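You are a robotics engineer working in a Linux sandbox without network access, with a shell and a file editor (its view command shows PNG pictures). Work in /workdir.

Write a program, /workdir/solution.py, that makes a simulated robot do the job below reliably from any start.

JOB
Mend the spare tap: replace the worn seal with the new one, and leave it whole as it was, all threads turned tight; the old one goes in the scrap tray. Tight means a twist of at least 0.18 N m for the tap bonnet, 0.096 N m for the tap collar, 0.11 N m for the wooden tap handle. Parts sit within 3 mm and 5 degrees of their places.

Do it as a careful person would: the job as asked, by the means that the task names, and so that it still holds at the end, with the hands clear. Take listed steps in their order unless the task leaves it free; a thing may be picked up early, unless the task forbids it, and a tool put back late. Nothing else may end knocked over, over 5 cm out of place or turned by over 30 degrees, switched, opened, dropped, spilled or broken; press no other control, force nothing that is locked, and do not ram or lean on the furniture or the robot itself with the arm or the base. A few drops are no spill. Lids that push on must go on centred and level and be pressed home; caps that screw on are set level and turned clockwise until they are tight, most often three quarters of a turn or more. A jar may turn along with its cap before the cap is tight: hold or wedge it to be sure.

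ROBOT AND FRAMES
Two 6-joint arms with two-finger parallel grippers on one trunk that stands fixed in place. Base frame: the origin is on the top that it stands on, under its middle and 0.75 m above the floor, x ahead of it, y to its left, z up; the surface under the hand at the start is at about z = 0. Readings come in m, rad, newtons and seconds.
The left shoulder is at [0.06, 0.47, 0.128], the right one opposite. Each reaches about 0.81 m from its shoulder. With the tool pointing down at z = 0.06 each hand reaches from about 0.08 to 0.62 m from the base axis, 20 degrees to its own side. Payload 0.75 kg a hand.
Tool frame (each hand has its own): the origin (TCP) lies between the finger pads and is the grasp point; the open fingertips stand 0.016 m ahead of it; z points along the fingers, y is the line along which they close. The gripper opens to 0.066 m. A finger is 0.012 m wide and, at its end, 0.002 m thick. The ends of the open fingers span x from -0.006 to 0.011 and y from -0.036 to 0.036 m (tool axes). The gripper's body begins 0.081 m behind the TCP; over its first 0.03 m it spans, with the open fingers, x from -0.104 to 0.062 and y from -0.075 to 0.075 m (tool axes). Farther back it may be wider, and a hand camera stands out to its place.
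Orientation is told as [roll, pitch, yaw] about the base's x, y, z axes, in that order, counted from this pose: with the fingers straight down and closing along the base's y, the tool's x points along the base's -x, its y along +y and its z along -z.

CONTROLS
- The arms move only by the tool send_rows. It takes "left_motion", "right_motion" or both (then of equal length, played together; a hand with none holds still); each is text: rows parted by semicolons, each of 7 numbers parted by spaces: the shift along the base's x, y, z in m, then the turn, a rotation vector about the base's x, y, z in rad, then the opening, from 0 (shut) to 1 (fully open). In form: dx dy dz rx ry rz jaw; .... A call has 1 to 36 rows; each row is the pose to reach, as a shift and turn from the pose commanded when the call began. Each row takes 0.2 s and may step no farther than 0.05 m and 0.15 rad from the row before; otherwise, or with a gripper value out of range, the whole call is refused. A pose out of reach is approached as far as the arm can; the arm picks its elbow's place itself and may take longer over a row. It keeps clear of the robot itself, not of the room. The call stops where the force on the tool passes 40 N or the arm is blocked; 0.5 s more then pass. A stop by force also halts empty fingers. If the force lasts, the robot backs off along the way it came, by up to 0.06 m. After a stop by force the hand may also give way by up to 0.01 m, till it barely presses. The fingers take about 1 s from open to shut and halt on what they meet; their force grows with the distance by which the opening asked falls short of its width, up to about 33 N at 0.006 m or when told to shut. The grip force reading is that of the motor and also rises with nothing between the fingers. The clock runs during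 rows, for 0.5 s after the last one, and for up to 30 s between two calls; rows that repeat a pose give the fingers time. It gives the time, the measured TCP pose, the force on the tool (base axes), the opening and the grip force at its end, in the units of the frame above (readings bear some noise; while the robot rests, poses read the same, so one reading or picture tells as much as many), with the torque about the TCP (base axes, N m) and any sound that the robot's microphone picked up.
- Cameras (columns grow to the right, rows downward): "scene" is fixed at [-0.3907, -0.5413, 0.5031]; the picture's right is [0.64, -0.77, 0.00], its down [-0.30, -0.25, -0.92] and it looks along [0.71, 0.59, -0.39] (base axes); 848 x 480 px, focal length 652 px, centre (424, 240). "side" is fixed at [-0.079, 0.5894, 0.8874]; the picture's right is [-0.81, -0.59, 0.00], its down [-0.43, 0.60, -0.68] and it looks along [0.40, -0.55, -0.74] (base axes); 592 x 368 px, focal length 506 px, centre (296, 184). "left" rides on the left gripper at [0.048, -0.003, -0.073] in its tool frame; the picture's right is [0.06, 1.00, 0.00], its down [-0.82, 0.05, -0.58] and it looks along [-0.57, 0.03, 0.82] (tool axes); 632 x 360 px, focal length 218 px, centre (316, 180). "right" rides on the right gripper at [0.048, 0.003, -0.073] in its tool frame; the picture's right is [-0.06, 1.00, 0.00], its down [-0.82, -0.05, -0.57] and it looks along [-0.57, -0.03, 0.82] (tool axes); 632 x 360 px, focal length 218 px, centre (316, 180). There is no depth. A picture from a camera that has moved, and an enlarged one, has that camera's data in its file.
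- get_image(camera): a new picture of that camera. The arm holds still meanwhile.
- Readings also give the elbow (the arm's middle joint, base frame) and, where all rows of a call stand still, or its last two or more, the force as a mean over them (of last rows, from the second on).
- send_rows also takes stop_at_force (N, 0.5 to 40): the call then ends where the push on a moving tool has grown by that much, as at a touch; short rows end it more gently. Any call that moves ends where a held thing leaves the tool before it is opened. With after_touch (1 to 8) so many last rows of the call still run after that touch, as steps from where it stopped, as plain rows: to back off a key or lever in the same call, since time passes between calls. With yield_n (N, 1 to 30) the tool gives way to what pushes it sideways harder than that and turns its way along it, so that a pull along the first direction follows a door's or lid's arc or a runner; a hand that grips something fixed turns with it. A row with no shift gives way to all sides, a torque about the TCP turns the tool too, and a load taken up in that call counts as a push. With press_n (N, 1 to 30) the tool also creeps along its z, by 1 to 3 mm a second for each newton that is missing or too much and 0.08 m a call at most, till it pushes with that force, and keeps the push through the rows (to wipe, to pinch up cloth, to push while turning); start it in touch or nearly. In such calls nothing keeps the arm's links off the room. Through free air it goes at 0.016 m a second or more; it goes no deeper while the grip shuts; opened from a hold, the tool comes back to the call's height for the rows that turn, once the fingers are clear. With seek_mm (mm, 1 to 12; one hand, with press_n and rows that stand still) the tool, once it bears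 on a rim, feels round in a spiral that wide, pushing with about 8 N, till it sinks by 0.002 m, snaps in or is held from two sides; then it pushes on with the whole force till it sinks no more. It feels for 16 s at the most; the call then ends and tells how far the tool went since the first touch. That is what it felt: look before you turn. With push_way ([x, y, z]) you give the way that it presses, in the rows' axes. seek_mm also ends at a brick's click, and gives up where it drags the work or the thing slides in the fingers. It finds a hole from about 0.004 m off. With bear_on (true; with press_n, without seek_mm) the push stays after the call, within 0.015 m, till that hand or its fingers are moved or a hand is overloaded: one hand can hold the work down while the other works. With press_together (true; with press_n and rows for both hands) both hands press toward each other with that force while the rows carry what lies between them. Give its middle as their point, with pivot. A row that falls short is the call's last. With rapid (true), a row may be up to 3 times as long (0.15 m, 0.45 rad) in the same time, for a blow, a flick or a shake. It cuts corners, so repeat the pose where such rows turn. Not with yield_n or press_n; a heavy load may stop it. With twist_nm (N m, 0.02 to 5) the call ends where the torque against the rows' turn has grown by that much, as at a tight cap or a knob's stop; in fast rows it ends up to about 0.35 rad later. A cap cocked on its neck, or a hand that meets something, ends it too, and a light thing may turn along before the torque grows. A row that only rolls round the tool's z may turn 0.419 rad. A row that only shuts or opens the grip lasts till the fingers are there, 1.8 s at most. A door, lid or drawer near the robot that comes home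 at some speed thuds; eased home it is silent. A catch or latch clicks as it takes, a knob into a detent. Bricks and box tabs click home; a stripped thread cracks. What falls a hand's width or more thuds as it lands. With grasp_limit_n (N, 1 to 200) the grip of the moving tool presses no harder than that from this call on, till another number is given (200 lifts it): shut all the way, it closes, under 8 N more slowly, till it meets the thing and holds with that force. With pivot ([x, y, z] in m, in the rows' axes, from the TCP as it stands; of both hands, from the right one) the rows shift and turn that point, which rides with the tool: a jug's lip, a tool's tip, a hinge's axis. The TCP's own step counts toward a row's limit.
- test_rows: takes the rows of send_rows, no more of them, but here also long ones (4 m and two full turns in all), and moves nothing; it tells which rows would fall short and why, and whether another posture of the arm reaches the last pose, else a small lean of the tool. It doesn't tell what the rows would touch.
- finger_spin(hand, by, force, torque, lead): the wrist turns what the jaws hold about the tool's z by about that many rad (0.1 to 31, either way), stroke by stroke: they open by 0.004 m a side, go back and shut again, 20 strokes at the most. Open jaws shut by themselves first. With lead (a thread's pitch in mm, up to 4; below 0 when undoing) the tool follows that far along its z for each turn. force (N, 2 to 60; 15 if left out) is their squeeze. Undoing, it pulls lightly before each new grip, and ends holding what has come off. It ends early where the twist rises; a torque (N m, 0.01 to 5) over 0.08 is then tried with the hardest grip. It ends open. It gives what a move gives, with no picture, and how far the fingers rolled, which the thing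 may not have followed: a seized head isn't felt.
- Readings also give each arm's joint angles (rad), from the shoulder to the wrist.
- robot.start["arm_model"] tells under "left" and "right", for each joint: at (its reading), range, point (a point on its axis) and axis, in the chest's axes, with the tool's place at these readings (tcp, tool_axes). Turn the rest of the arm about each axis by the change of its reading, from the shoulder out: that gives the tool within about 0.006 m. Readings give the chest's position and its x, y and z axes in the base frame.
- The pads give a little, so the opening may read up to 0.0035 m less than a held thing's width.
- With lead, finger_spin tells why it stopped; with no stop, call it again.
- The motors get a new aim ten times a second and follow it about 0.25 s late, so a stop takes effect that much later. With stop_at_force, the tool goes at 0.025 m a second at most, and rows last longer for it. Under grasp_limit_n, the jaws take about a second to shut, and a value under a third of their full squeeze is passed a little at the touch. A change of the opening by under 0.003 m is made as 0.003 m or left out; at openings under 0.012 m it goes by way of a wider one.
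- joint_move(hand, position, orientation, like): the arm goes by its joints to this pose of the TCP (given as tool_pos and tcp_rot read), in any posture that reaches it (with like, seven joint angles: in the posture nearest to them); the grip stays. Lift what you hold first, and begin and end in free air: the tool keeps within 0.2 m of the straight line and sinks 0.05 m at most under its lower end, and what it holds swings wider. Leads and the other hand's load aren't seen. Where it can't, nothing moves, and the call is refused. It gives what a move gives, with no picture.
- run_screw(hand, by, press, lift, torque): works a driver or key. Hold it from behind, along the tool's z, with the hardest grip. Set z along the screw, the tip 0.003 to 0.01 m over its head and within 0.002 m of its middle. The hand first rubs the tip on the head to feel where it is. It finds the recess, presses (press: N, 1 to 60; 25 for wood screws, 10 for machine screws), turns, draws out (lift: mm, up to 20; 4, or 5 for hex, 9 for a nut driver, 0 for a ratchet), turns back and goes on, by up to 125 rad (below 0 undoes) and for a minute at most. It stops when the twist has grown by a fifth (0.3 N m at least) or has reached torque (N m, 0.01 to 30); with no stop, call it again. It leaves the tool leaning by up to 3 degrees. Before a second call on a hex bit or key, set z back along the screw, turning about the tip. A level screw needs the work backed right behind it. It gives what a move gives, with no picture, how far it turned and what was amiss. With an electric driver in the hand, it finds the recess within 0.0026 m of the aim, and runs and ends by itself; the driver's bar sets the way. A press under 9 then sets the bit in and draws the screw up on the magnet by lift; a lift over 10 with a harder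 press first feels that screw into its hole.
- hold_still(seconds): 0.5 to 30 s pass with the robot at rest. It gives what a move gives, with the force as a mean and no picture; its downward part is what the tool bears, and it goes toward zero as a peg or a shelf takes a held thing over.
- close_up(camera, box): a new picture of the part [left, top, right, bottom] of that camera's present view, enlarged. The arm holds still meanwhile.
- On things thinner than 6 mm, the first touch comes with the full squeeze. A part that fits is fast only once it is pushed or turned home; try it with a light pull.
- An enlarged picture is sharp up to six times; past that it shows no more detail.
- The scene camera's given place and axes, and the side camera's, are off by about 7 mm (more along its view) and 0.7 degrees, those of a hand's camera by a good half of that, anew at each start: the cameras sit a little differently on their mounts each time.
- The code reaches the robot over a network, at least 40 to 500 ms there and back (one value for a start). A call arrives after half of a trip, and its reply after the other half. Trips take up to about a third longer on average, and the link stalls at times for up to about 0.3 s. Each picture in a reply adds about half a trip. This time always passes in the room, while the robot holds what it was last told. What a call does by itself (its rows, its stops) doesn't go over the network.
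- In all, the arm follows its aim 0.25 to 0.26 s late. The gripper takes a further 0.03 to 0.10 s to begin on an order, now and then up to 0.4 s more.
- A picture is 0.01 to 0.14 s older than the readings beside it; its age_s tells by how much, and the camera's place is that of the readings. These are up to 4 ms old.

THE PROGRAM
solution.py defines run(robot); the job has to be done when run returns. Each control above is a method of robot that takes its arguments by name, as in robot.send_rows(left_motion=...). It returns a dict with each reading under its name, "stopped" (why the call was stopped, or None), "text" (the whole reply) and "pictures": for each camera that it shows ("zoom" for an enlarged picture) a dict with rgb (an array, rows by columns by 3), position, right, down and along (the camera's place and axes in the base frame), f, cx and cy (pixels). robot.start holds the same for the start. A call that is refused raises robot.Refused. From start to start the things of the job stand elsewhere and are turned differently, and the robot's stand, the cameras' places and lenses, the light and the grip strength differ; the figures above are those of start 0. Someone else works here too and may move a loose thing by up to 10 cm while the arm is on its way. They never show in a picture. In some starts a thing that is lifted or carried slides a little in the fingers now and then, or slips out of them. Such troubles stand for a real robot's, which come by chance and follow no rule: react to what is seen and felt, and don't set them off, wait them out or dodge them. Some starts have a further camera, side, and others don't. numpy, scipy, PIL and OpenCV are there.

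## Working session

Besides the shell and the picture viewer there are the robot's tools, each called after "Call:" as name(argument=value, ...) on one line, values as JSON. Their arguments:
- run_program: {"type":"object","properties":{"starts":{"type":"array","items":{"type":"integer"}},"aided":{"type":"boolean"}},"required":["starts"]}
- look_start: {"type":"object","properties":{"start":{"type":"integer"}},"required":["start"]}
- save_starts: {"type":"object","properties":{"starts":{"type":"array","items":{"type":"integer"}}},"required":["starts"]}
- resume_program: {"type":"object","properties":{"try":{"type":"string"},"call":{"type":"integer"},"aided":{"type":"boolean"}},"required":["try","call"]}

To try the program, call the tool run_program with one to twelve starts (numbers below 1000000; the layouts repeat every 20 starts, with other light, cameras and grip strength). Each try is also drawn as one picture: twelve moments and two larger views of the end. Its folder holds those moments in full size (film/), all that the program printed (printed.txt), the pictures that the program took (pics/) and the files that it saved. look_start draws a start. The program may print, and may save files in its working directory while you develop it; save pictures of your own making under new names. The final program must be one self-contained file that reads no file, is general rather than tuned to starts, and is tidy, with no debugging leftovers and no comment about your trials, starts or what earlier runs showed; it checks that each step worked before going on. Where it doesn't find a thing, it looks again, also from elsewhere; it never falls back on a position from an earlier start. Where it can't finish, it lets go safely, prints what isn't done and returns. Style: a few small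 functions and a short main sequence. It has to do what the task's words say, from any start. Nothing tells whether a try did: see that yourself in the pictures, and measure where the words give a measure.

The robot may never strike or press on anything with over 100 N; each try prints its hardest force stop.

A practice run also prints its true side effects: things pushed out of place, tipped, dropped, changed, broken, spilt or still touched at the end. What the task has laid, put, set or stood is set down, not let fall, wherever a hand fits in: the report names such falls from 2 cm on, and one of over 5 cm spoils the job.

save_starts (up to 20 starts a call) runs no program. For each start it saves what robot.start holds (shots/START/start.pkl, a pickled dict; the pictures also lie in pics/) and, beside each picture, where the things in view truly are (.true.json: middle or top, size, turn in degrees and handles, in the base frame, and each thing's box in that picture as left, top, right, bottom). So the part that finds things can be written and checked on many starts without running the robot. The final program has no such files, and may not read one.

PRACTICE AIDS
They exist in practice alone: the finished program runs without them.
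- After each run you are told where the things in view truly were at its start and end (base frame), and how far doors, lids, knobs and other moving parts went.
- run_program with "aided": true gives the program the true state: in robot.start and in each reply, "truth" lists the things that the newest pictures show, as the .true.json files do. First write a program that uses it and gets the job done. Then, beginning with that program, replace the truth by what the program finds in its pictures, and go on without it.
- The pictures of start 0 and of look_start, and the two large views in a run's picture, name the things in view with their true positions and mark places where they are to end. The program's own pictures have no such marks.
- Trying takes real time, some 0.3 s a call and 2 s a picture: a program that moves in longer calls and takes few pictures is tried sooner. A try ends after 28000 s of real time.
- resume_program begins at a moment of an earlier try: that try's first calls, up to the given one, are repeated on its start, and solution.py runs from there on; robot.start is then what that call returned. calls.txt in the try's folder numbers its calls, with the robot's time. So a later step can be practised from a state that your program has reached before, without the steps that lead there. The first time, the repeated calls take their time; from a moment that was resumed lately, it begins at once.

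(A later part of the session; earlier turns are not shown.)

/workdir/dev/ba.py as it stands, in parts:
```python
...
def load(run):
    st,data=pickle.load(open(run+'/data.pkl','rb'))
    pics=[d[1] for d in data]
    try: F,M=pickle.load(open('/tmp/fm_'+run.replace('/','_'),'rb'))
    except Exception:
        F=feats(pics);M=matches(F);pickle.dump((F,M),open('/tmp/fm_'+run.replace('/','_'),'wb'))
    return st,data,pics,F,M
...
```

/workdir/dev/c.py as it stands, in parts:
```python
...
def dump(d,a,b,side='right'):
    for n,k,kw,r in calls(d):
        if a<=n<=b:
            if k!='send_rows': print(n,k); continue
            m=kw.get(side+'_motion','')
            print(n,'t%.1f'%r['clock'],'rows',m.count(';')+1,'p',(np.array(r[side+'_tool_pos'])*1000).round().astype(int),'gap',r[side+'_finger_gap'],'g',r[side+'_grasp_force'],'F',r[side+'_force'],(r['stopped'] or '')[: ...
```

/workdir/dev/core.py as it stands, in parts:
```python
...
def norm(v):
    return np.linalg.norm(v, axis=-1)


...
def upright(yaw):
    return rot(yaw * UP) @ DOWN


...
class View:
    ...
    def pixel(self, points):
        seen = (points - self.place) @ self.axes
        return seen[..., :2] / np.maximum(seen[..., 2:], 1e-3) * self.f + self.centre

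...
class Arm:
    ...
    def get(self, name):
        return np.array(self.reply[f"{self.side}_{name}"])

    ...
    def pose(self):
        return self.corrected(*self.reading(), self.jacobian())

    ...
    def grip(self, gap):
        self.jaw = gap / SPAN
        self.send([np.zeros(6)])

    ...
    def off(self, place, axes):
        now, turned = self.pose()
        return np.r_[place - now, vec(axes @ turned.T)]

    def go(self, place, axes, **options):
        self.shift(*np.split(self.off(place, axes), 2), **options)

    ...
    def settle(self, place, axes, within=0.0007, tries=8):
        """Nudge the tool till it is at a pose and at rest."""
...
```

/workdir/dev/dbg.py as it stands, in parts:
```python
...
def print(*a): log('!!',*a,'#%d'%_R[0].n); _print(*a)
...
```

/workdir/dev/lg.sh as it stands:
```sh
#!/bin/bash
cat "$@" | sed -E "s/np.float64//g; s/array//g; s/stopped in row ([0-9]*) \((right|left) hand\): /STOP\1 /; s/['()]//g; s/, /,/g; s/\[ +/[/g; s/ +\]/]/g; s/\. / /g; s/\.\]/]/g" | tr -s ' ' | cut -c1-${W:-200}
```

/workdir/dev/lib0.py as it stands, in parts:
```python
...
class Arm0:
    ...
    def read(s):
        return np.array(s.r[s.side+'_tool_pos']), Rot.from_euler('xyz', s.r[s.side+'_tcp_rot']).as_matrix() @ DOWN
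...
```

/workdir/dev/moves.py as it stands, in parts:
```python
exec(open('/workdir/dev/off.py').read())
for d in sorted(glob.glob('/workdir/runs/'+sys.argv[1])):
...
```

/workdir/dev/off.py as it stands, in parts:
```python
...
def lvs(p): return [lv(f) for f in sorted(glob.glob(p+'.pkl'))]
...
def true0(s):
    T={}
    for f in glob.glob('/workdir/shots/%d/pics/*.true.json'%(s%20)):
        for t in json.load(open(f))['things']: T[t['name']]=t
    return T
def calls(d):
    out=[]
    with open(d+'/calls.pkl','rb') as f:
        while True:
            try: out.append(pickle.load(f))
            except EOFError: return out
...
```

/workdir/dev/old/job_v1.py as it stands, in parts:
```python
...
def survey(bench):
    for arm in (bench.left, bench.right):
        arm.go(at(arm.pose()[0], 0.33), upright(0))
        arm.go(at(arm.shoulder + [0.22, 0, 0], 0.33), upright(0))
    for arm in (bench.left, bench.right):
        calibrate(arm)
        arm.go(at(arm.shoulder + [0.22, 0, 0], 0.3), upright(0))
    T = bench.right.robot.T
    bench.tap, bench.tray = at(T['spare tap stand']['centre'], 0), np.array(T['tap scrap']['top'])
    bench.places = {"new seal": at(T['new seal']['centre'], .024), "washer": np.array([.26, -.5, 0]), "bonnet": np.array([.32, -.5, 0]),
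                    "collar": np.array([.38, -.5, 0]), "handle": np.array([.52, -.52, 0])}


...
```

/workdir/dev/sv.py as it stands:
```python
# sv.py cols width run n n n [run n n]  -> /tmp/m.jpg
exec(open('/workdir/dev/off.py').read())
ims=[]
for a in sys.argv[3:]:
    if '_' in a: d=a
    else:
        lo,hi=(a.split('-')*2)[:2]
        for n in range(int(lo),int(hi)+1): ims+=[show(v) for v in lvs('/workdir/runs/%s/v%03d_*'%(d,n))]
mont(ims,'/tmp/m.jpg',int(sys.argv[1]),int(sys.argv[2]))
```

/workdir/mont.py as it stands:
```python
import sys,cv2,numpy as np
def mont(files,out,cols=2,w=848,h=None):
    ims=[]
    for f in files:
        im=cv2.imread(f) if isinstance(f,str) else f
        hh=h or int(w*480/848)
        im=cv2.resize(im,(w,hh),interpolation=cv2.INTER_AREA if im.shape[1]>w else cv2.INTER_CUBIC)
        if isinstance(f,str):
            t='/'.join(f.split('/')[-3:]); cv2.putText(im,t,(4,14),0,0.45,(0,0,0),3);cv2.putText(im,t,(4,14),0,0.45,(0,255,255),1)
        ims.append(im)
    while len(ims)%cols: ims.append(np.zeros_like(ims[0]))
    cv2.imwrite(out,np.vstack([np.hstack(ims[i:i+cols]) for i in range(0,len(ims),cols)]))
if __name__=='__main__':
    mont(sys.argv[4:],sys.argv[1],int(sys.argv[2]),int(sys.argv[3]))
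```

```bash
cd /workdir; grep -E "fit v.* (stance|approach|centre|in_hand|set_down)" runs/027_start103/log.txt | tail -32 | cut -c1-110; python3 dev/sv.py 3 1500 027_start116 85-87 89 98 109
```

```text
    fit v936 stance [ 183.  -351.6   17.6] d [0.  5.2 3.6] s 0.32 tool [-21.6  13.2 298.8] [ 30.2 -48.1]
    fit v938 stance [ 180.2 -351.1   15.7] d [-1.5  6.7  1.7] s 0.28 tool [-20.1  15.  301.3] [ 41.9 -39. ]
    fit v940 stance [ 176.8 -359.2   17.3] d [-4.  -0.2  3.3] s 0.27 tool [-12.   11.5 300.1] [ 47.9 -31.3]
    fit v942 stance [ 177.9 -360.6   14.2] d [-2.3 -0.2  0.2] s 0.29 tool [-12.2   9.1 302.7] [ 55.6 -13.9]
    fit v944 stance [ 188.7 -361.2   15.6] d [0.3 0.  0.5] s 0.31 tool [-19.5   2.  298.9] [-56.5   1.2]
    fit v946 stance [ 230.3 -108.5    0.7] d [ 34.7  27.6 -11.3] s 0.17 tool [-50.3 -17.4 365.6] 
    fit v948 stance [ 220.4 -110.9   23.7] d [30.7 25.1  9.7] s 0.36 tool [-53.4  -5.1 343.8] [56.4 -8.7]
    fit v950 stance [ 220.3 -123.6   19.5] d [30.5 14.1  5.5] s 0.31 tool [-41.4 -10.7 342. ] [56.2 10.9]
    fit v952 stance [ 222.  -123.7   14.9] d [31.6 15.4  0.9] s 0.28 tool [-40.2 -13.1 346.1] [53.1 21.1]
    fit v954 stance [ 221.  -113.3   20.8] d [29.6 27.   6.8] s 0.22 tool [-50.5  -7.1 345.4] [43.5 36.6]
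    fit v956 stance [ 215.9 -157.7   23.7] d [ 23.2 -16.4   9.7] s 0.28 tool [-13.7 -19.1 323. ] [28.7 49.3]
    fit v958 stance [ 223.8 -150.    10.2] d [29.7 -8.1 -3.8] s 0.24 tool [-17.8 -25.8 338.6] [21.1 52.8]
    fit v960 stance [ 231.1 -108.7   10.8] d [35.4 33.3 -3.2] s 0.18 tool [-54.5 -16.3 356.4] [ 0.3 57.3]
    fit v962 stance [ 230.3 -116.4   13.4] d [33.1 25.5 -0.6] s 0.24 tool [-49.1 -18.1 350.7] [-27.9  48.1]
    fit v964 stance [ 231.2 -114.7   16.3] d [32.6 26.6  2.3] s 0.31 tool [-52.  -17.7 348.9] [-46.9  32.9]
    fit v966 stance [ 233.9 -111.4   17. ] d [34.  28.9  3. ] s 0.47 tool [-56.1 -18.8 349.7] [-46.5  33.4]
    fit v968 stance [ 234.1 -111.1   17.3] d [33.3 28.   3.3] s 0.54 tool [-56.5 -18.8 349.7] [-46.8  32.7]
    fit v970 stance [ 233.4 -108.5   16.5] d [32.  29.1  2.5] s 0.48 tool [-58.  -17.3 351.5] [-52.2  23.2]
    fit v972 stance [ 233.7 -102.6   24.4] d [32.  33.4 10.4] s 0.37 tool [-66.1 -13.8 347. ] [-56.   11.9]
    fit v974 stance [ 228.6 -125.    24.8] d [27.2  9.6 10.8] s 0.25 tool [-46.  -17.7 336.7] [-53.9 -13.5]
    fit v976 stance [ 229.2 -124.8   24.6] d [28.3  8.3 10.6] s 0.21 tool [-46.3 -18.2 337. ] [-54.2 -10.1]
    fit v978 stance [ 230.5 -142.5    3.7] d [ 30.6 -10.7 -10.3] s 0.20 tool [-24.1 -30.1 347.8] [-43.4 -37.2]
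    fit v980 stance [ 222.8 -144.5    5.1] d [ 24.2 -13.6  -8.9] s 0.26 tool [-19.8 -23.7 345.7] [-25.1 -50.1]
    fit v982 stance [ 221.8 -144.9    6.2] d [ 24.6 -14.6  -7.8] s 0.25 tool [-19.4 -22.7 344.4] [-21.3 -52.3]
    fit v984 stance [229.4 -99.   13.3] d [33.8 31.1 -0.7] s 0.16 tool [-62.7 -10.6 358.6] [  2.  -57.3]
    fit v986 stance [229.3 -98.4  12. ] d [35.2 31.9 -2. ] s 0.17 tool [-62.6 -10.5 360. ] [  4.2 -56.5]
    fit v988 stance [ 225.3 -103.    10. ] d [32.6 27.8 -4. ] s 0.25 tool [-56.3  -9.  359.7] [ 44.7 -35.2]
    fit v990 stance [ 225.1 -103.1   14.6] d [33.6 28.7  0.6] s 0.48 tool [-58.   -8.  355.5] [ 45.8 -34.3]
    fit v992 stance [ 224.7 -103.6   15.6] d [34.3 29.5  1.6] s 0.50 tool [-57.9  -7.7 354.4] [ 46.1 -33.8]
    fit v994 stance [ 223.1 -103.3   14.5] d [33.2 31.2  0.5] s 0.43 tool [-57.   -6.3 355.5] [ 53.  -21.2]
    fit v996 stance [ 233.9 -110.1   16.2] d [-0.2  0.9 -1.1] s 0.50 tool [-56.8 -18.4 351.1] [-48.1  31.1]
    fit v997 approach [ 232.2 -102.1   16.6] d [-1.9  8.9 -0.7] s 0.60 tool [-20.1 -48.6  69.4] 
```

View /tmp/m.jpg

```text
read_image /tmp/m.jpg failed: ret.returncode=1, ret.stderr=b'convert: the picture is 4500x1698 pixels; each side may be at most 4096\n'
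```

```bash
cd /workdir; python3 dev/sv.py 3 560 027_start116 85-87 89 98 109
```

```text
(no output)
```

View /tmp/m.jpg

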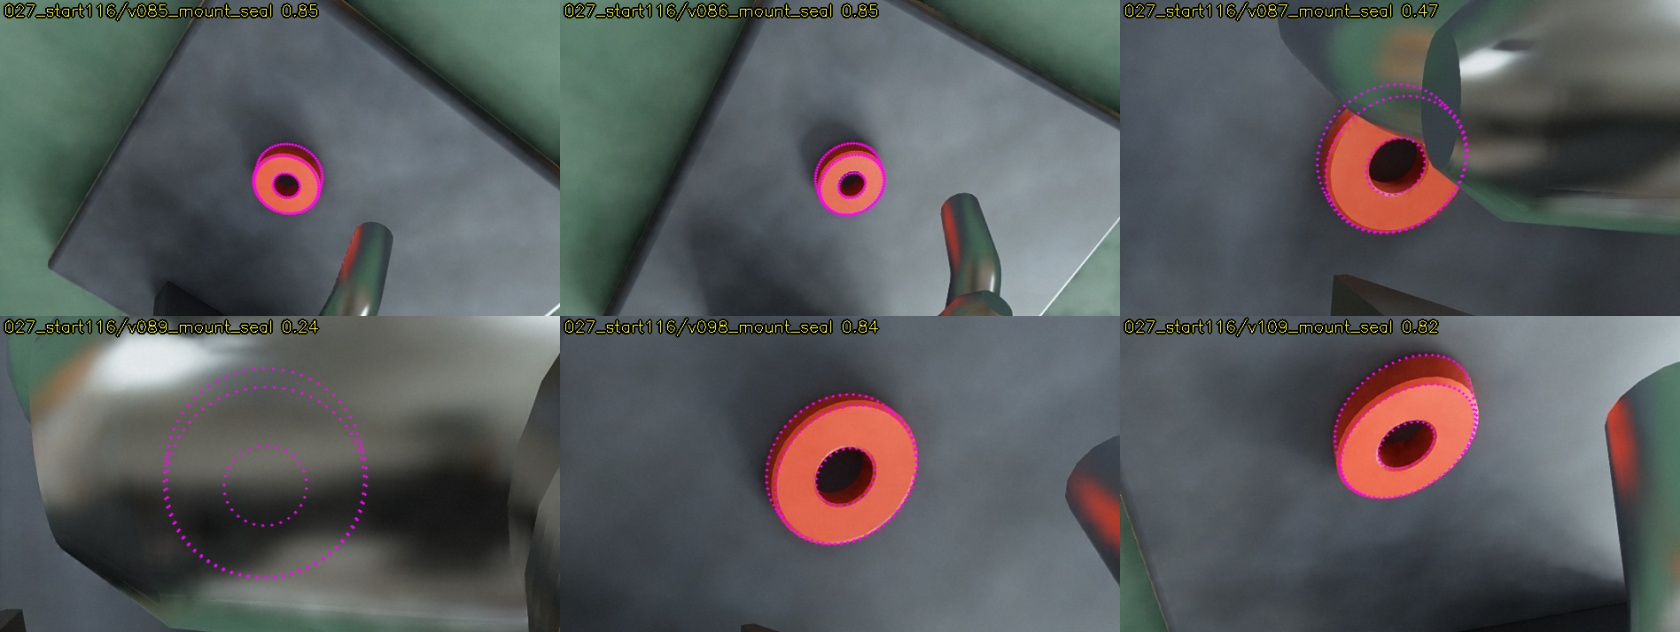

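```bash
cd /workdir; cat > /tmp/st.py <<'E'
exec(open('/workdir/dev/off.py').read())
ims=[]
for s in range(20):
    for cam in ('scene','side'):
        f='/workdir/shots/%d/pics/000_%s'%(s,cam)
        try: T={t['name']:t for t in json.load(open(f+'.true.json'))['things']}
        except FileNotFoundError: continue
        if 'spare tap stand' not in T: continue
        b=T['spare tap stand']['box']; im=cv2.imread(f+'.png'); cx,cy=(b[0]+b[2])//2,(b[1]+b[3])//2-10; h=int(max(b[2]-b[0],b[3]-b[1])*.65)
        c=cv2.resize(im[max(cy-h,0):cy+h,max(cx-h,0):cx+h],(400,400),interpolation=cv2.INTER_CUBIC)
        cv2.putText(c,'%d %s %d'%(s,cam,T['spare tap stand']['yaw']),(4,18),0,.6,(0,255,255),2); ims.append(c)
print(len(ims)); mont(ims[:15],'/tmp/m.jpg',5,380)
E
python3 /tmp/st.py
```

```text
40
```

View /tmp/m.jpg

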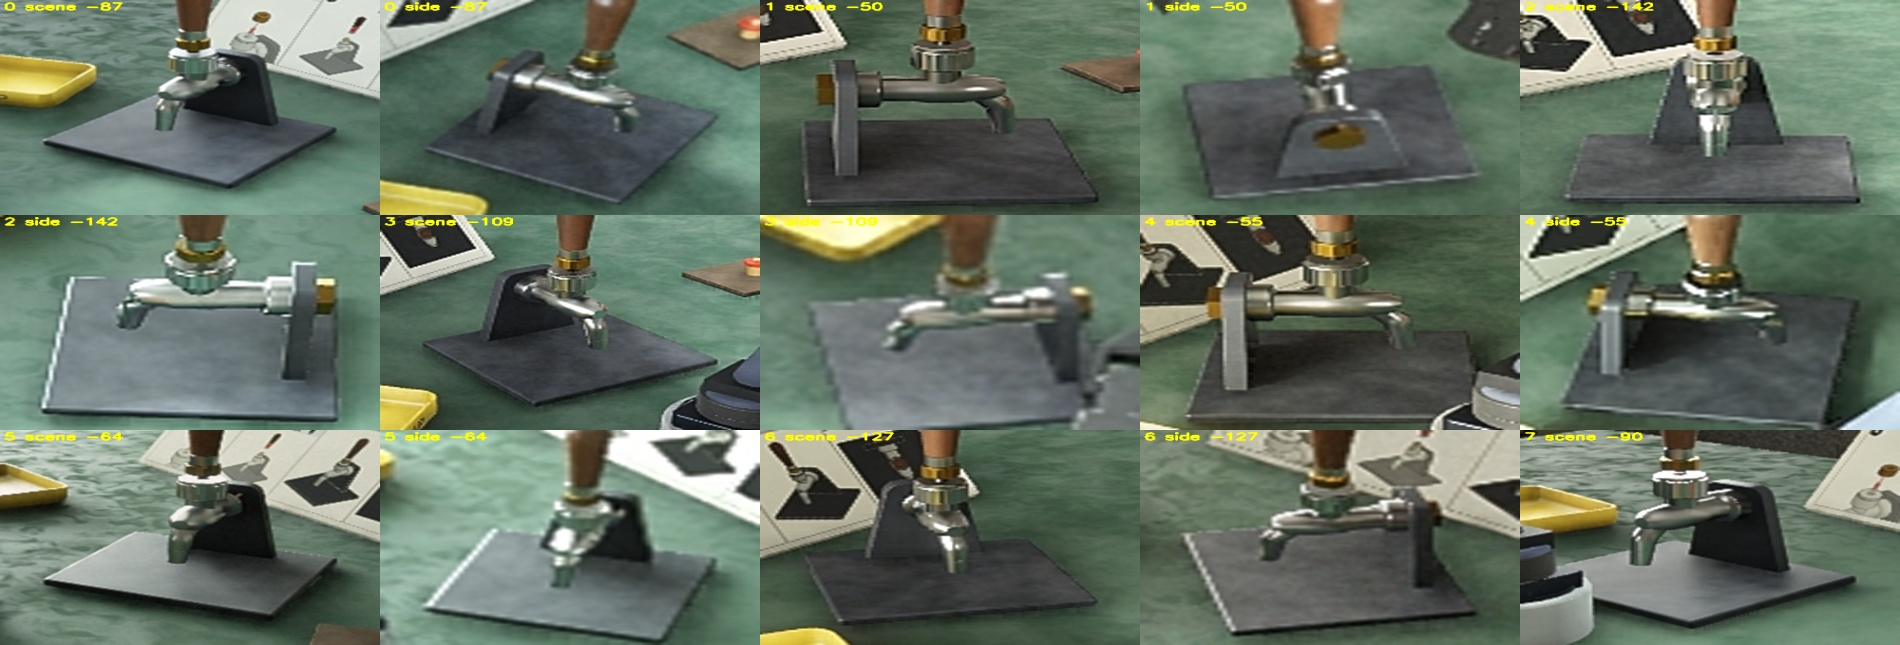

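```bash
cd /workdir; cat > /tmp/hand.py <<'E'

def run(robot):
    arm = Arm(robot, "right")
    cam = robot.start["pictures"]["scene"]
    v = View(cam)
    p = np.array([0.30, -0.22, 0.33])
    d = p - v.place; a0 = np.arctan2(d[1], d[0])
    k = 0
    for yaw, gap in ((a0 + np.pi / 2, .066), (a0, .066), (a0, .042), (a0 + np.pi / 4, .042)):
        arm.go(p, upright(yaw)); arm.grip(gap); arm.settle(p, upright(yaw), within=.002)
        P, R = arm.pose()
        box = v.box(P + np.array([[0, 0, -.02], [0, 0, .25]]), .02)
        pic = robot.close_up(camera="scene", box=box)["pictures"]["zoom"]
        import pickle; pickle.dump((pic, P, R), open("h%d.pkl" % k, "wb")); k += 1
E
cat dev/core.py /tmp/hand.py > solution.py
```

```text
(no output)
```

Call:
run_program(starts=[0], aided=true)

```text
start 0: the program ran to its end; ended at 16 s after 16 calls; force stops 0; side effects: none; picture: runs/028_start0/film.png
truly, at the start (base frame, m): spare tap stand middle [0.217, -0.089, 0.076], turned -87.0 degrees; new seal middle [0.195, -0.315, 0.027], turned -108.0 degrees; tap bonnet middle [0.217, -0.089, 0.117], turned -87.0 degrees; tap collar middle [0.217, -0.089, 0.14], turned -87.0 degrees; wooden tap handle middle [0.217, -0.089, 0.193], turned -87.0 degrees; tap scrap top [0.232, 0.118, 0.004], turned -73.0 degrees; spare tap leaflet middle [0.49, -0.146, 0.133], turned -100.0 degrees; seal board middle [0.195, -0.315, 0.017], turned -108.0 degrees
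truly, at the end (base frame, m): spare tap stand middle [0.217, -0.089, 0.076], turned -87.0 degrees; new seal middle [0.195, -0.315, 0.027], turned -108.0 degrees; tap bonnet middle [0.217, -0.089, 0.117], turned -87.0 degrees; tap collar middle [0.217, -0.089, 0.14], turned -87.0 degrees; wooden tap handle middle [0.217, -0.089, 0.193], turned -87.0 degrees; tap scrap top [0.232, 0.118, 0.004], turned -73.0 degrees; spare tap leaflet middle [0.49, -0.146, 0.133], turned -100.0 degrees; seal board middle [0.195, -0.315, 0.017], turned -108.0 degrees
```

```bash
cd /workdir; cat > /tmp/h2.py <<'E'
exec(open('/workdir/dev/off.py').read())
ims=[]
for k in range(3):
    pic,P,R=pickle.load(open('/workdir/runs/028_start0/h%d.pkl'%k,'rb')); v=View(pic)
    im=cv2.resize(np.clip(255*(v.rgb[...,::-1]/255)**.6,0,255).astype(np.uint8),None,fx=2,fy=2)
    ax=0 if k==0 else 1
    for z in np.arange(0.016,-0.27,-0.02):
        for x in np.arange(-0.12,0.121,0.02):
            q=np.zeros(3); q[ax]=x; q[2]=z
            u=(v.pixel(P+R@q)*2).astype(int); cv2.circle(im,tuple(map(int,u)),2,(0,0,255) if abs(x)>1e-6 else (0,255,255),-1)
        cv2.putText(im,'%d'%round(z*1000),tuple(map(int,u)),0,.5,(255,0,255),1)
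    ims.append(im[:,430:1270])
mont(ims,'/tmp/m.jpg',3,660)
E
python3 /tmp/h2.py
```

```text
(no output)
```

View /tmp/m.jpg

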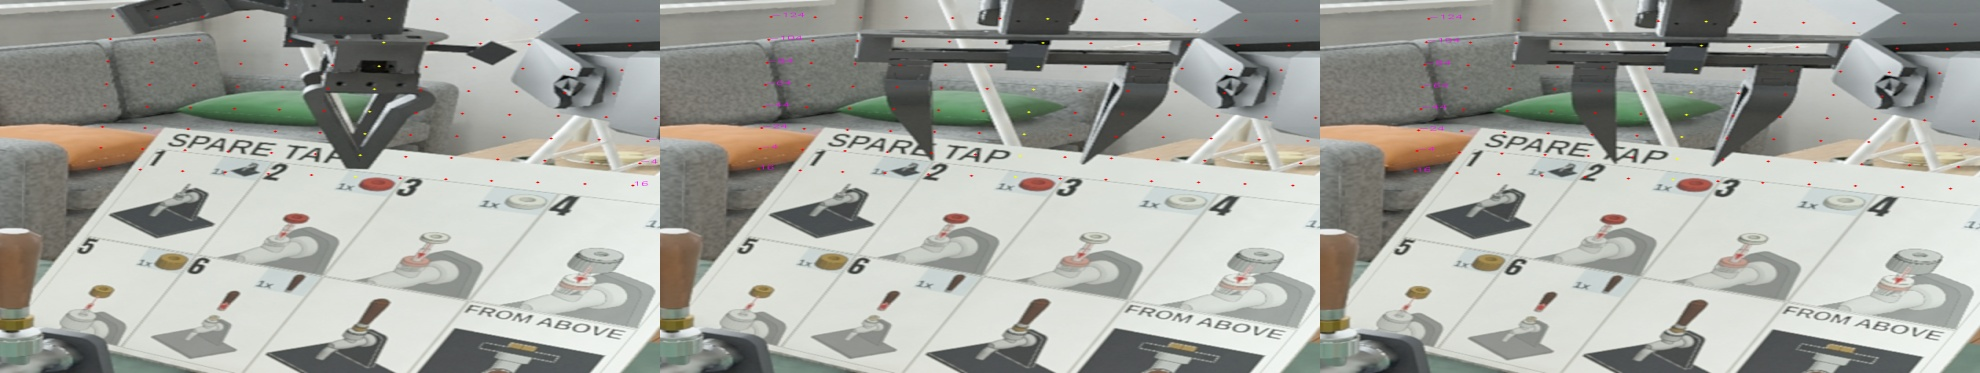

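```bash
cd /workdir; sed -i 's|ims.append(im\[:,430:1270\])|ims.append(im[:520,430:1270])|; s|^mont.*|cv2.imwrite("/tmp/m.jpg",np.hstack(ims[:2]))|' /tmp/h2.py; python3 /tmp/h2.py
```

```text
(no output)
```

View /tmp/m.jpg

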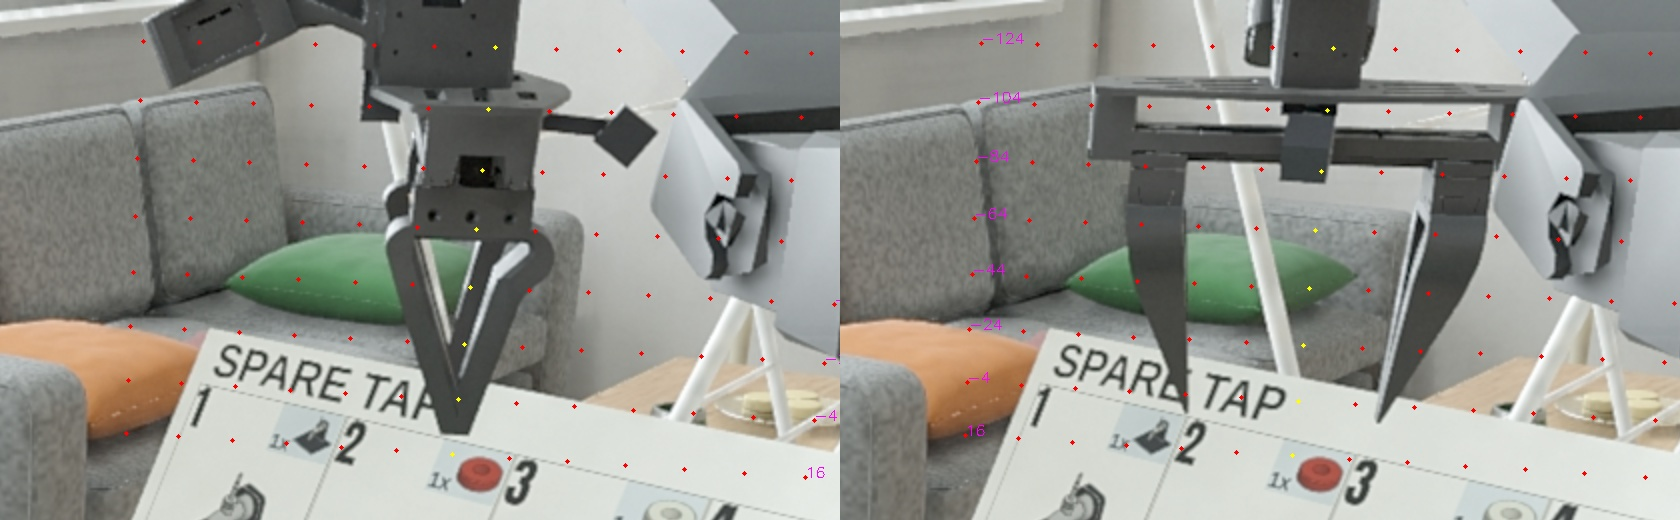

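```bash
cd /workdir; awk '/== mount_collar/{f=1} f' runs/027_start103/log.txt | grep -v "sweep<" | awk '/#1215 /{exit} 1' | grep -vE "overlook<|<home|find_tap|travel<" | awk '/ stance /{split($0,a," s "); if (a[2]+0<0.5) next} 1' | W=130 dev/lg.sh | awk '/slide<approach/{n++; if(n%3) next} 1' | head -60; python3 - <<'E'
exec(open('/workdir/dev/off.py').read())
last=None
for n,k,kw,r in calls('/workdir/runs/027_start103'):
    for t in r.get('truth',[]):
        if t['name']=='tap collar' and n>280:
            c=(tuple((np.array(t['centre'])*1000).round().astype(int).tolist()),t['tilt'])
            if last is None or norm(np.array(c[0])-last)>3: print(n,c); last=np.array(c[0])
E
```

```text
== mount_collar call 923 t 1242.6
 grip<approach<pick #924 p [195.2 -58.7 124.3] t [1.7 0.6] gap 43.7 F [0.4 -0.2 -0.8] T -0.03 q6 1.41 
 fit v126 approach [232.9 -507.4 0.7] d [-0.2 0.1 0.6] s 0.76 tool [0.7 44.8 73.7] 
 approach<pick<pick #933 p [234.9 -508.9 58] t [0 0] gap 43.7 F [1.2 -0.7 1.9] T 0.02 q6 0.02 
 fit v128 approach [232.9 -507.5 1] d [-0 -0.1 0.3] s 0.37 tool [2.1 0.3 56.7] 
 slide<approach<pick #937 p [236.9 -508.1 41.6] t [0 0] gap 43.7 F [-0.4 -0.2 1.6] T 0.02 q6 0.02 
 slide<approach<pick #940 p [236.1 -507.8 24.5] t [0.5 -0.1] gap 43.7 F [0.5 0.2 2] T 0.03 q6 0.03 
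 slide<approach<pick #943 p [236.8 -508 21] t [0.3 -0] gap 43.7 F [-0.8 -0.3 1.3] T 0.0 q6 0.02 
 grip<clasp<pick #944 p [236.6 -507.9 20.7] t [0.1 0] gap 33.7 F [1.1 -0.8 -0.6] T 0.01 q6 0.02 
 settle<centre<clasp #945 p [237.3 -508.1 19.9] t [0.4 -0.1] gap 33.7 F [1.4 -1.1 0.9] T -0.03 q6 0.02 
 settle<centre<clasp #946 p [237.1 -508 19.8] t [0.4 -0.1] gap 33.7 F [0.8 -0.2 1] T 0.03 q6 0.02 
 settle<centre<clasp #947 p [236.7 -508.2 18.8] t [0.6 -0.1] gap 33.7 F [2.1 0 0.9] T 0.0 q6 0.03 
 fit v129 centre [228.5 -502.6 1.5] d [-4.4 4.9 0.5] s 0.08 tool [9.2 3.9 17.2] 
!! collar: not seen where it should be #948
 grip<let_go<let_go #949 p [236.6 -508.2 18.5] t [0.7 -0.1] gap 43.7 F [2.7 -0.9 -0.3] T 0.01 q6 0.03 
 stock [new seal,washer,bonnet] [0.192 -0.0576 -0.0003] None
 fit v137 stance [216.3 -458.3 0.3] d [-3.7 7.7 -11.7] s 0.77 tool [-11.3 9.7 319.8] 
 grip<approach<pick #992 p [248 -406.6 305.1] t [-9.2 -10.3] gap 43.7 F [0.2 -0.5 -1] T 0.01 q6 0.40 
 fit v138 approach [216 -458.5 0.2] d [-0.3 -0.2 -0] s 0.81 tool [3 44.5 76.1] 
 approach<pick<pick #999 p [217.9 -457.5 57.1] t [-0.5 0.1] gap 43.7 F [3.7 0.5 -0.6] T 0.03 q6 -0.78 
 fit v140 approach [216.1 -458.4 0] d [0.1 0.1 -0.2] s 0.72 tool [1.5 0.6 56.9] 
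 slide<approach<pick #1003 p [218.2 -455.1 41.4] t [-0.3 0] gap 43.7 F [1.2 -1 1.1] T 0.02 q6 -0.76 right hand out of reach,approa
 slide<approach<pick #1006 p [217.7 -455.2 41] t [-0.3 -0] gap 43.7 F [1.1 0.1 0.3] T -0.01 q6 -0.76 right hand out of reach,appro
 slide<approach<pick #1009 p [217.2 -455.2 40.9] t [-0.3 -0] gap 43.7 F [1.3 0.5 1.6] T -0.02 q6 -0.76 right hand out of reach,app
 slide<approach<pick #1012 p [217 -455.5 40.7] t [-0.4 0] gap 43.7 F [0.7 -0.4 0.1] T 0.03 q6 -0.76 right hand out of reach,approa
 slide<approach<pick #1015 p [216.7 -455.9 40.5] t [-0.4 0] gap 43.7 F [1 0.4 -1.1] T 0.0 q6 -0.77 right hand out of reach,approac
 slide<approach<pick #1018 p [216.6 -455.9 40.5] t [-0.5 0.1] gap 43.7 F [0.8 1.1 -0.9] T 0.01 q6 -0.77 right hand out of reach,ap
 slide<approach<pick #1021 p [216.5 -455.9 40.5] t [-0.5 0.1] gap 43.7 F [0.9 0.2 -0.9] T 0.0 q6 -0.77 right hand out of reach,app
 slide<approach<pick #1024 p [216.5 -455.9 40.5] t [-0.5 0.1] gap 43.7 F [0.1 -0.2 -0.4] T 0.02 q6 -0.77 right hand out of reach,a
 slide<approach<pick #1027 p [216.4 -455.9 40.6] t [-0.5 0.1] gap 43.7 F [-0.2 0.4 -0.6] T -0.02 q6 -0.77 right hand out of reach,
 slide<approach<pick #1030 p [216.4 -456 40.6] t [-0.5 0.1] gap 43.7 F [0.6 0.8 -0.2] T 0.01 q6 -0.77 right hand out of reach,appr
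 slide<approach<pick #1033 p [216.4 -456 40.6] t [-0.5 0.1] gap 43.7 F [-0.6 -0.1 -1.2] T -0.01 q6 -0.77 right hand out of reach,a
 slide<approach<pick #1036 p [216.4 -456 40.6] t [-0.5 0.1] gap 43.7 F [0.7 1 -1.3] T 0.01 q6 -0.77 right hand out of reach,approa
 slide<approach<pick #1039 p [216.3 -455.8 40.7] t [-0.5 0.1] gap 43.7 F [0.2 0.4 -0.1] T 0.02 q6 -0.77 right hand out of reach,ap
!! collar: something is in the way #1040
 grip<let_go<let_go #1041 p [216.3 -455.8 40.7] t [-0.5 0.1] gap 43.7 F [1 0 -0.1] T 0.01 q6 -0.77 
 stock [new seal,washer,bonnet] [0.1922 -0.0586 -0.0003] None
 fit v148 stance [216.3 -458.4 -0.1] d [0.3 -2.4 -12.1] s 0.78 tool [-13.1 -2 319.4] 
 grip<approach<pick #1085 p [242.6 -393.5 304.8] t [-9.1 -11.1] gap 43.7 F [-1.6 -2 -1.9] T 0.05 q6 0.40 
 fit v149 approach [215.5 -458.4 1.6] d [-0.8 -0 1.7] s 0.77 tool [5.8 45.8 102.1] 
 approach<pick<pick #1092 p [175.4 -482.3 103.4] t [0.3 -0.2] gap 43.7 F [-0.8 0 1.1] T -0.01 q6 1.06 right hand out of reach,appr
 fit v151 approach [215.5 -458.5 1.3] d [0 -0 -0.3] s 0.75 tool [5.6 46.2 102] 
 settle<approach<pick #1094 p [175.3 -482.3 103.2] t [0.2 -0.2] gap 43.7 F [-0.3 -0.1 1.4] T -0.01 q6 1.06 right hand out of reach
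 settle<approach<pick #1095 p [175.2 -482.3 103.1] t [0.2 -0.2] gap 43.7 F [0.1 -0.6 0.9] T 0.0 q6 1.06 right hand out of reach,ap
 settle<approach<pick #1096 p [175.1 -482.3 102.9] t [0.2 -0.2] gap 43.7 F [0 0.2 1.5] T 0.03 q6 1.06 right hand out of reach,appr
 settle<approach<pick #1097 p [175.2 -482.2 102.9] t [0.1 -0.2] gap 43.7 F [0.3 -0.7 0.7] T 0.01 q6 1.06 right hand out of reach,a
 settle<approach<pick #1098 p [175.2 -482.2 102.8] t [0.1 -0.2] gap 43.7 F [0 -0.4 1.3] T 0.04 q6 1.06 right hand out of reach,app
 settle<approach<pick #1099 p [175.1 -482.2 102.7] t [0.1 -0.2] gap 43.7 F [-0.2 -1.2 0.1] T 0.0 q6 1.06 right hand out of reach,a
 settle<approach<pick #1100 p [175 -482.2 102.6] t [0 -0.2] gap 43.7 F [-0.9 -0.2 0.8] T -0.01 q6 1.06 right hand out of reach,app
 settle<approach<pick #1101 p [175 -482.2 102.6] t [0 -0.2] gap 43.7 F [-1 -0.4 0.5] T 0.02 q6 1.06 right hand out of reach,approa
 slide<approach<pick #1103 p [176.8 -480.9 100.6] t [-0.2 -0.2] gap 43.7 F [-0.6 0.4 1.2] T 0.02 q6 1.07 right hand out of reach,a
 slide<approach<pick #1106 p [177.1 -480.9 100.2] t [-0.3 -0.1] gap 43.7 F [-1.7 -0.6 0.2] T -0.03 q6 1.07 right hand out of reach
 slide<approach<pick #1109 p [177.4 -481 100.3] t [-0.3 -0.2] gap 43.7 F [-1.1 -0.6 0.3] T 0.03 q6 1.07 right hand out of reach,ap
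 slide<approach<pick #1112 p [177.6 -481 100.4] t [-0.3 -0.2] gap 43.7 F [-1.2 0.1 0.2] T -0.02 q6 1.07 right hand out of reach,ap
 slide<approach<pick #1115 p [177.7 -481 100.4] t [-0.2 -0.2] gap 43.7 F [-0.6 0 0] T 0.0 q6 1.07 right hand out of reach,approach
 slide<approach<pick #1118 p [177.8 -481 100.4] t [-0.2 -0.2] gap 43.7 F [-1.2 -0.2 0.8] T 0.03 q6 1.07 right hand out of reach,ap
 slide<approach<pick #1121 p [177.9 -481 100.5] t [-0.2 -0.2] gap 43.7 F [-0.3 0 0.2] T 0.05 q6 1.07 right hand out of reach,appro
 slide<approach<pick #1124 p [177.8 -480.8 100.5] t [-0.2 -0.2] gap 43.7 F [0.1 0.1 0.5] T -0.01 q6 1.07 right hand out of reach,a
 slide<approach<pick #1127 p [177.8 -480.8 100.5] t [-0.2 -0.2] gap 43.7 F [0.7 -0.4 0] T 0.0 q6 1.07 right hand out of reach,appr
 slide<approach<pick #1130 p [177.9 -480.8 100.5] t [-0.2 -0.2] gap 43.7 F [-1.2 -0.4 0.3] T 0.02 q6 1.07 right hand out of reach,
281 ((232, -507, 6), 0)
933 ((221, -474, 6), 0)
934 ((215, -458, 6), 0)
1207 ((216, -458, 10), 0)
1208 ((215, -459, 13), 0)
1209 ((216, -458, 17), 1)
1211 ((216, -458, 21), 1)
1212 ((220, -458, 190), 1)
1213 ((339, -449, 6), 180)
1279 ((340, -449, 9), 180)
1281 ((339, -449, 14), 179)
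1282 ((340, -449, 17), 179)
1284 ((339, -450, 21), 179)
1285 ((344, -450, 189), 179)
1286 ((313, -452, 200), 179)
1287 ((133, -239, 195), 179)
1288 ((179, -94, 194), 179)
1289 ((180, -93, 180), 180)
1291 ((175, -76, 171), 180)
1292 ((175, -72, 169), 179)
1296 ((188, -61, 167), 179)
1297 ((190, -58, 167), 180)
1299 ((192, -59, 161), 180)
1302 ((191, -58, 158), 179)
1304 ((191, -57, 154), 180)
1305 ((191, -58, 151), 180)
1306 ((191, -58, 147), 180)
1308 ((192, -58, 134), 179)
1309 ((191, -59, 137), 179)
1335 ((191, -58, 134), 180)
1354 ((194, -53, 137), 178)
1356 ((192, -59, 134), 180)
1465 ((191, -59, 139), 180)
1467 ((191, -59, 143), 180)
1468 ((192, -59, 146), 180)
1470 ((192, -59, 153), 180)
1471 ((192, -58, 157), 180)
1473 ((191, -59, 161), 180)
1474 ((191, -58, 167), 180)
1479 ((191, -62, 186), 179)
1481 ((134, -232, 204), 180)
1482 ((300, -476, 188), 178)
1483 ((266, -476, 194), 180)
1484 ((256, -474, 47), 179)
1486 ((260, -474, 24), 179)
1487 ((259, -474, 20), 179)
1488 ((260, -474, 6), 180)
```

```bash
cd /workdir; awk '/#1213/{f=1} f' runs/027_start103/log.txt | grep -E "fit v" | awk '{split($0,a," s "); if (a[2]+0>0.5) print}' | head -12 | cut -c1-110; grep -E "fit v.* (approach|centre)" runs/027_start103/log.txt | awk '/\[ 21[56]\./' | cut -c1-100; python3 -c "
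import pickle,numpy as np
m=pickle.load(open('shots/0/start.pkl','rb'))['arm_model']['right']
for k,v in m.items(): print(k,v)
"; python3 - <<'E'
exec(open('/workdir/dev/off.py').read())
for n,k,kw,r in calls('/workdir/runs/027_start103'):
    if n in(1003,1094): print(r['text'][:500], r['right_joint angles'])
E
```

```text
    fit v165 find_tap [192.  -58.6  -0. ] d [ 0.  -0.7  0.3] s 0.57 tool [ 52.  -34.2 348. ] 
    fit v171 stance [ 340.  -450.     0.3] d [  6.    2.  -11.7] s 0.76 tool [-25.9   3.3 327.2] 
    fit v172 approach [ 339.9 -449.9    0.4] d [-0.2  0.1  0.2] s 0.75 tool [ 6.9 46.  77.6] 
    fit v174 approach [ 339.8 -449.9    0.4] d [-0.   0.  -0.1] s 0.65 tool [ 2.2  1.2 58.1] 
    fit v175 centre [ 339.7 -449.9    0.1] d [-0.1  0.  -0.3] s 0.65 tool [ 2.8  0.6 17.3] 
    fit v176 lower_on [191.8 -59.   -0.3] d [-0.2 -0.4  0. ] s 0.74 tool [ 21.8  -0.5 179.8] 
    fit v177 lower_on [191.8 -59.   -0.3] d [0. 0. 0.] s 0.74 tool [ 21.8  -0.5 179.7] 
    fit v178 in_hand [175.7 -72.7 161.6] d [ 0.3 -0.4 -0.6] s 0.69 tool [ 2.6 -0.2 17.6] 
    fit v181 centre [191.6 -59.6 128.3] d [-1.7 -1.1 -2.3] s 0.64 tool [ 0.3 -1.6 20.8] 
    fit v182 centre [191.7 -59.3 128.2] d [ 0.1  0.3 -0. ] s 0.64 tool [ 3.6 -0.7 17.8] 
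    fit v183 centre [192.6 -58.5 128.1] d [1.  0.8 0.9] s 0.68 tool [ 4.4  0.1 16.9] 
    fit v184 centre [192.6 -58.5 128. ] d [-0.   0.  -0.2] s 0.67 tool [ 3.   0.2 18.2] 
    fit v138 approach [ 216.  -458.5    0.2] d [-0.3 -0.2 -0. ] s 0.81 tool [ 3.  44.5 76.1] 
    fit v140 approach [ 216.1 -458.4    0. ] d [ 0.1  0.1 -0.2] s 0.72 tool [ 1.5  0.6 56.9] 
    fit v149 approach [ 215.5 -458.4    1.6] d [-0.8 -0.   1.7] s 0.77 tool [  5.8  45.8 102.1] 
    fit v151 approach [ 215.5 -458.5    1.3] d [ 0.  -0.  -0.3] s 0.75 tool [  5.6  46.2 102. ] 
    fit v160 approach [ 215.8 -458.5    0.6] d [-0.5  0.2  0.1] s 0.80 tool [ 3.  45.4 77. ] 
    fit v162 approach [ 215.9 -458.3   -0.1] d [ 0.2  0.2 -0.7] s 0.69 tool [ 2.6  0.3 56.4] 
    fit v163 centre [ 216.  -458.3    0.1] d [ 0.1 -0.1  0.3] s 0.71 tool [ 3.2  0.5 17.8] 
at [0.514, -0.06283, 0.0, 1.48597, -0.00035, 1.73433, 0.50999]
range [[-3.05433, 3.05433], [-1.81514, 1.22173], [0.0, 0.0], [0.03491, 3.10669], [-3.05433, 3.05433], [-1.8326, 2.19911], [-3.05433, 3.05433]]
point [[0.06, -0.47, -0.048], [0.06, -0.47, 0.0], [0.06, -0.47, 0.0], [0.0953, -0.45, 0.3032], [0.2676, -0.3528, 0.3326], [0.3537, -0.3041, 0.3473], [0.3523, -0.305, 0.2426]]
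axis [[0.0, 0.0, 1.0], [-0.4917, 0.8708, 0.0], [0.0, 0.0, 0.0], [-0.4917, 0.8708, 0.0], [0.8613, 0.4863, 0.1472], [-0.4917, 0.8708, -0.0003], [-0.0136, -0.008, -0.9999]]
slides [False, False, False, False, False, False, False]
tcp [0.3511, -0.3057, 0.1476]
tool_axes [[-0.9999, -0.0032, 0.0128], [-0.0033, 1.0, -0.008], [-0.0128, -0.008, -0.9999]]
clock: 1346.9
left_tool_pos: [0.2607, 0.47, 0.3216]
left_tcp_rot: [0.011, 0.083, 0.007]
left_force: [0.7, 0.0, 0.0]
left_torque: [0.02, -0.04, 0.03]
left_finger_gap: 0.042
left_grasp_force: 0.1
left_joint angles: [0.009, -0.417, 0.0, 1.669, -0.01, 1.976, 0.012]
left_elbow: [-0.007, 0.4711, 0.4261]
right_tool_pos: [0.2181, -0.4547, 0.0419]
right_tcp_rot: [0.012, 0.009, 0.847]
right_force: [1.2, -1.0, 1.1]
right_torque: [0.02, 0.09, 0.02]
right_finger_gap: 0.0437
right_grasp_force: 0.0
right_joint [0.094, -0.449, 0.0, 2.674, 0.002, 0.934, -0.756]
clock: 1456.2
left_tool_pos: [0.2607, 0.47, 0.3216]
left_tcp_rot: [0.011, 0.083, 0.007]
left_force: [0.0, 0.7, -0.5]
left_torque: [0.01, -0.04, 0.0]
left_finger_gap: 0.042
left_grasp_force: 0.0
left_joint angles: [0.009, -0.417, 0.0, 1.669, -0.01, 1.976, 0.012]
left_elbow: [-0.007, 0.4711, 0.4261]
right_tool_pos: [0.175, -0.4818, 0.1044]
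right_tcp_rot: [-0.007, 0.002, -1.159]
right_force: [-0.3, -0.1, 1.4]
right_torque: [-0.03, 0.07, -0.01]
right_finger_gap: 0.0437
right_grasp_force: 0.2
right_j [-0.101, -0.798, 0.0, 2.625, 0.0, 1.321, 1.058]
```

```bash
cd /workdir; python3 dev/sv.py 3 560 027_start103 160 162 163 172 174 175; python3 - <<'E'
exec(open('/workdir/dev/off.py').read())
ims=[np.ascontiguousarray(lvs('/workdir/runs/027_start103/v%03d_*'%n)[0].rgb[...,::-1]) for n in (160,162,163,172,174,175)]
mont(ims,'/tmp/m.jpg',3,620)
for n,k,kw,r in calls('/workdir/runs/027_start103'):
    if n in(1003,1094): print(r['text'][-400:])
E
```

```text
angles: [0.094, -0.449, 0.0, 2.674, 0.002, 0.934, -0.756]
right_elbow: [-0.0159, -0.477, 0.424]
right hand out of reach, approached as far as the arm can: row 1 (row 1: the arm would meet the robot's body; short by 0.004 m and 0.0 rad)
right joints allow a turn about the tool's z of: [1.745, 0.0]
chest position: [-0.0001, 0.0, 0.1279]
chest axes: [[1.0, 0.0, 0.0], [0.0, 1.0, 0.0], [0.0, 0.0, 1.0]]
t angles: [-0.101, -0.798, 0.0, 2.625, 0.0, 1.321, 1.058]
right_elbow: [-0.112, -0.453, 0.38]
right hand out of reach, approached as far as the arm can: row 1 (row 1: the arm would meet the robot's body; short by 0.009 m and 0.0 rad)
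right joints allow a turn about the tool's z of: [1.92, -4.014]
chest position: [-0.0001, 0.0, 0.1279]
chest axes: [[1.0, 0.0, 0.0], [0.0, 1.0, 0.0], [0.0, 0.0, 1.0]]
```

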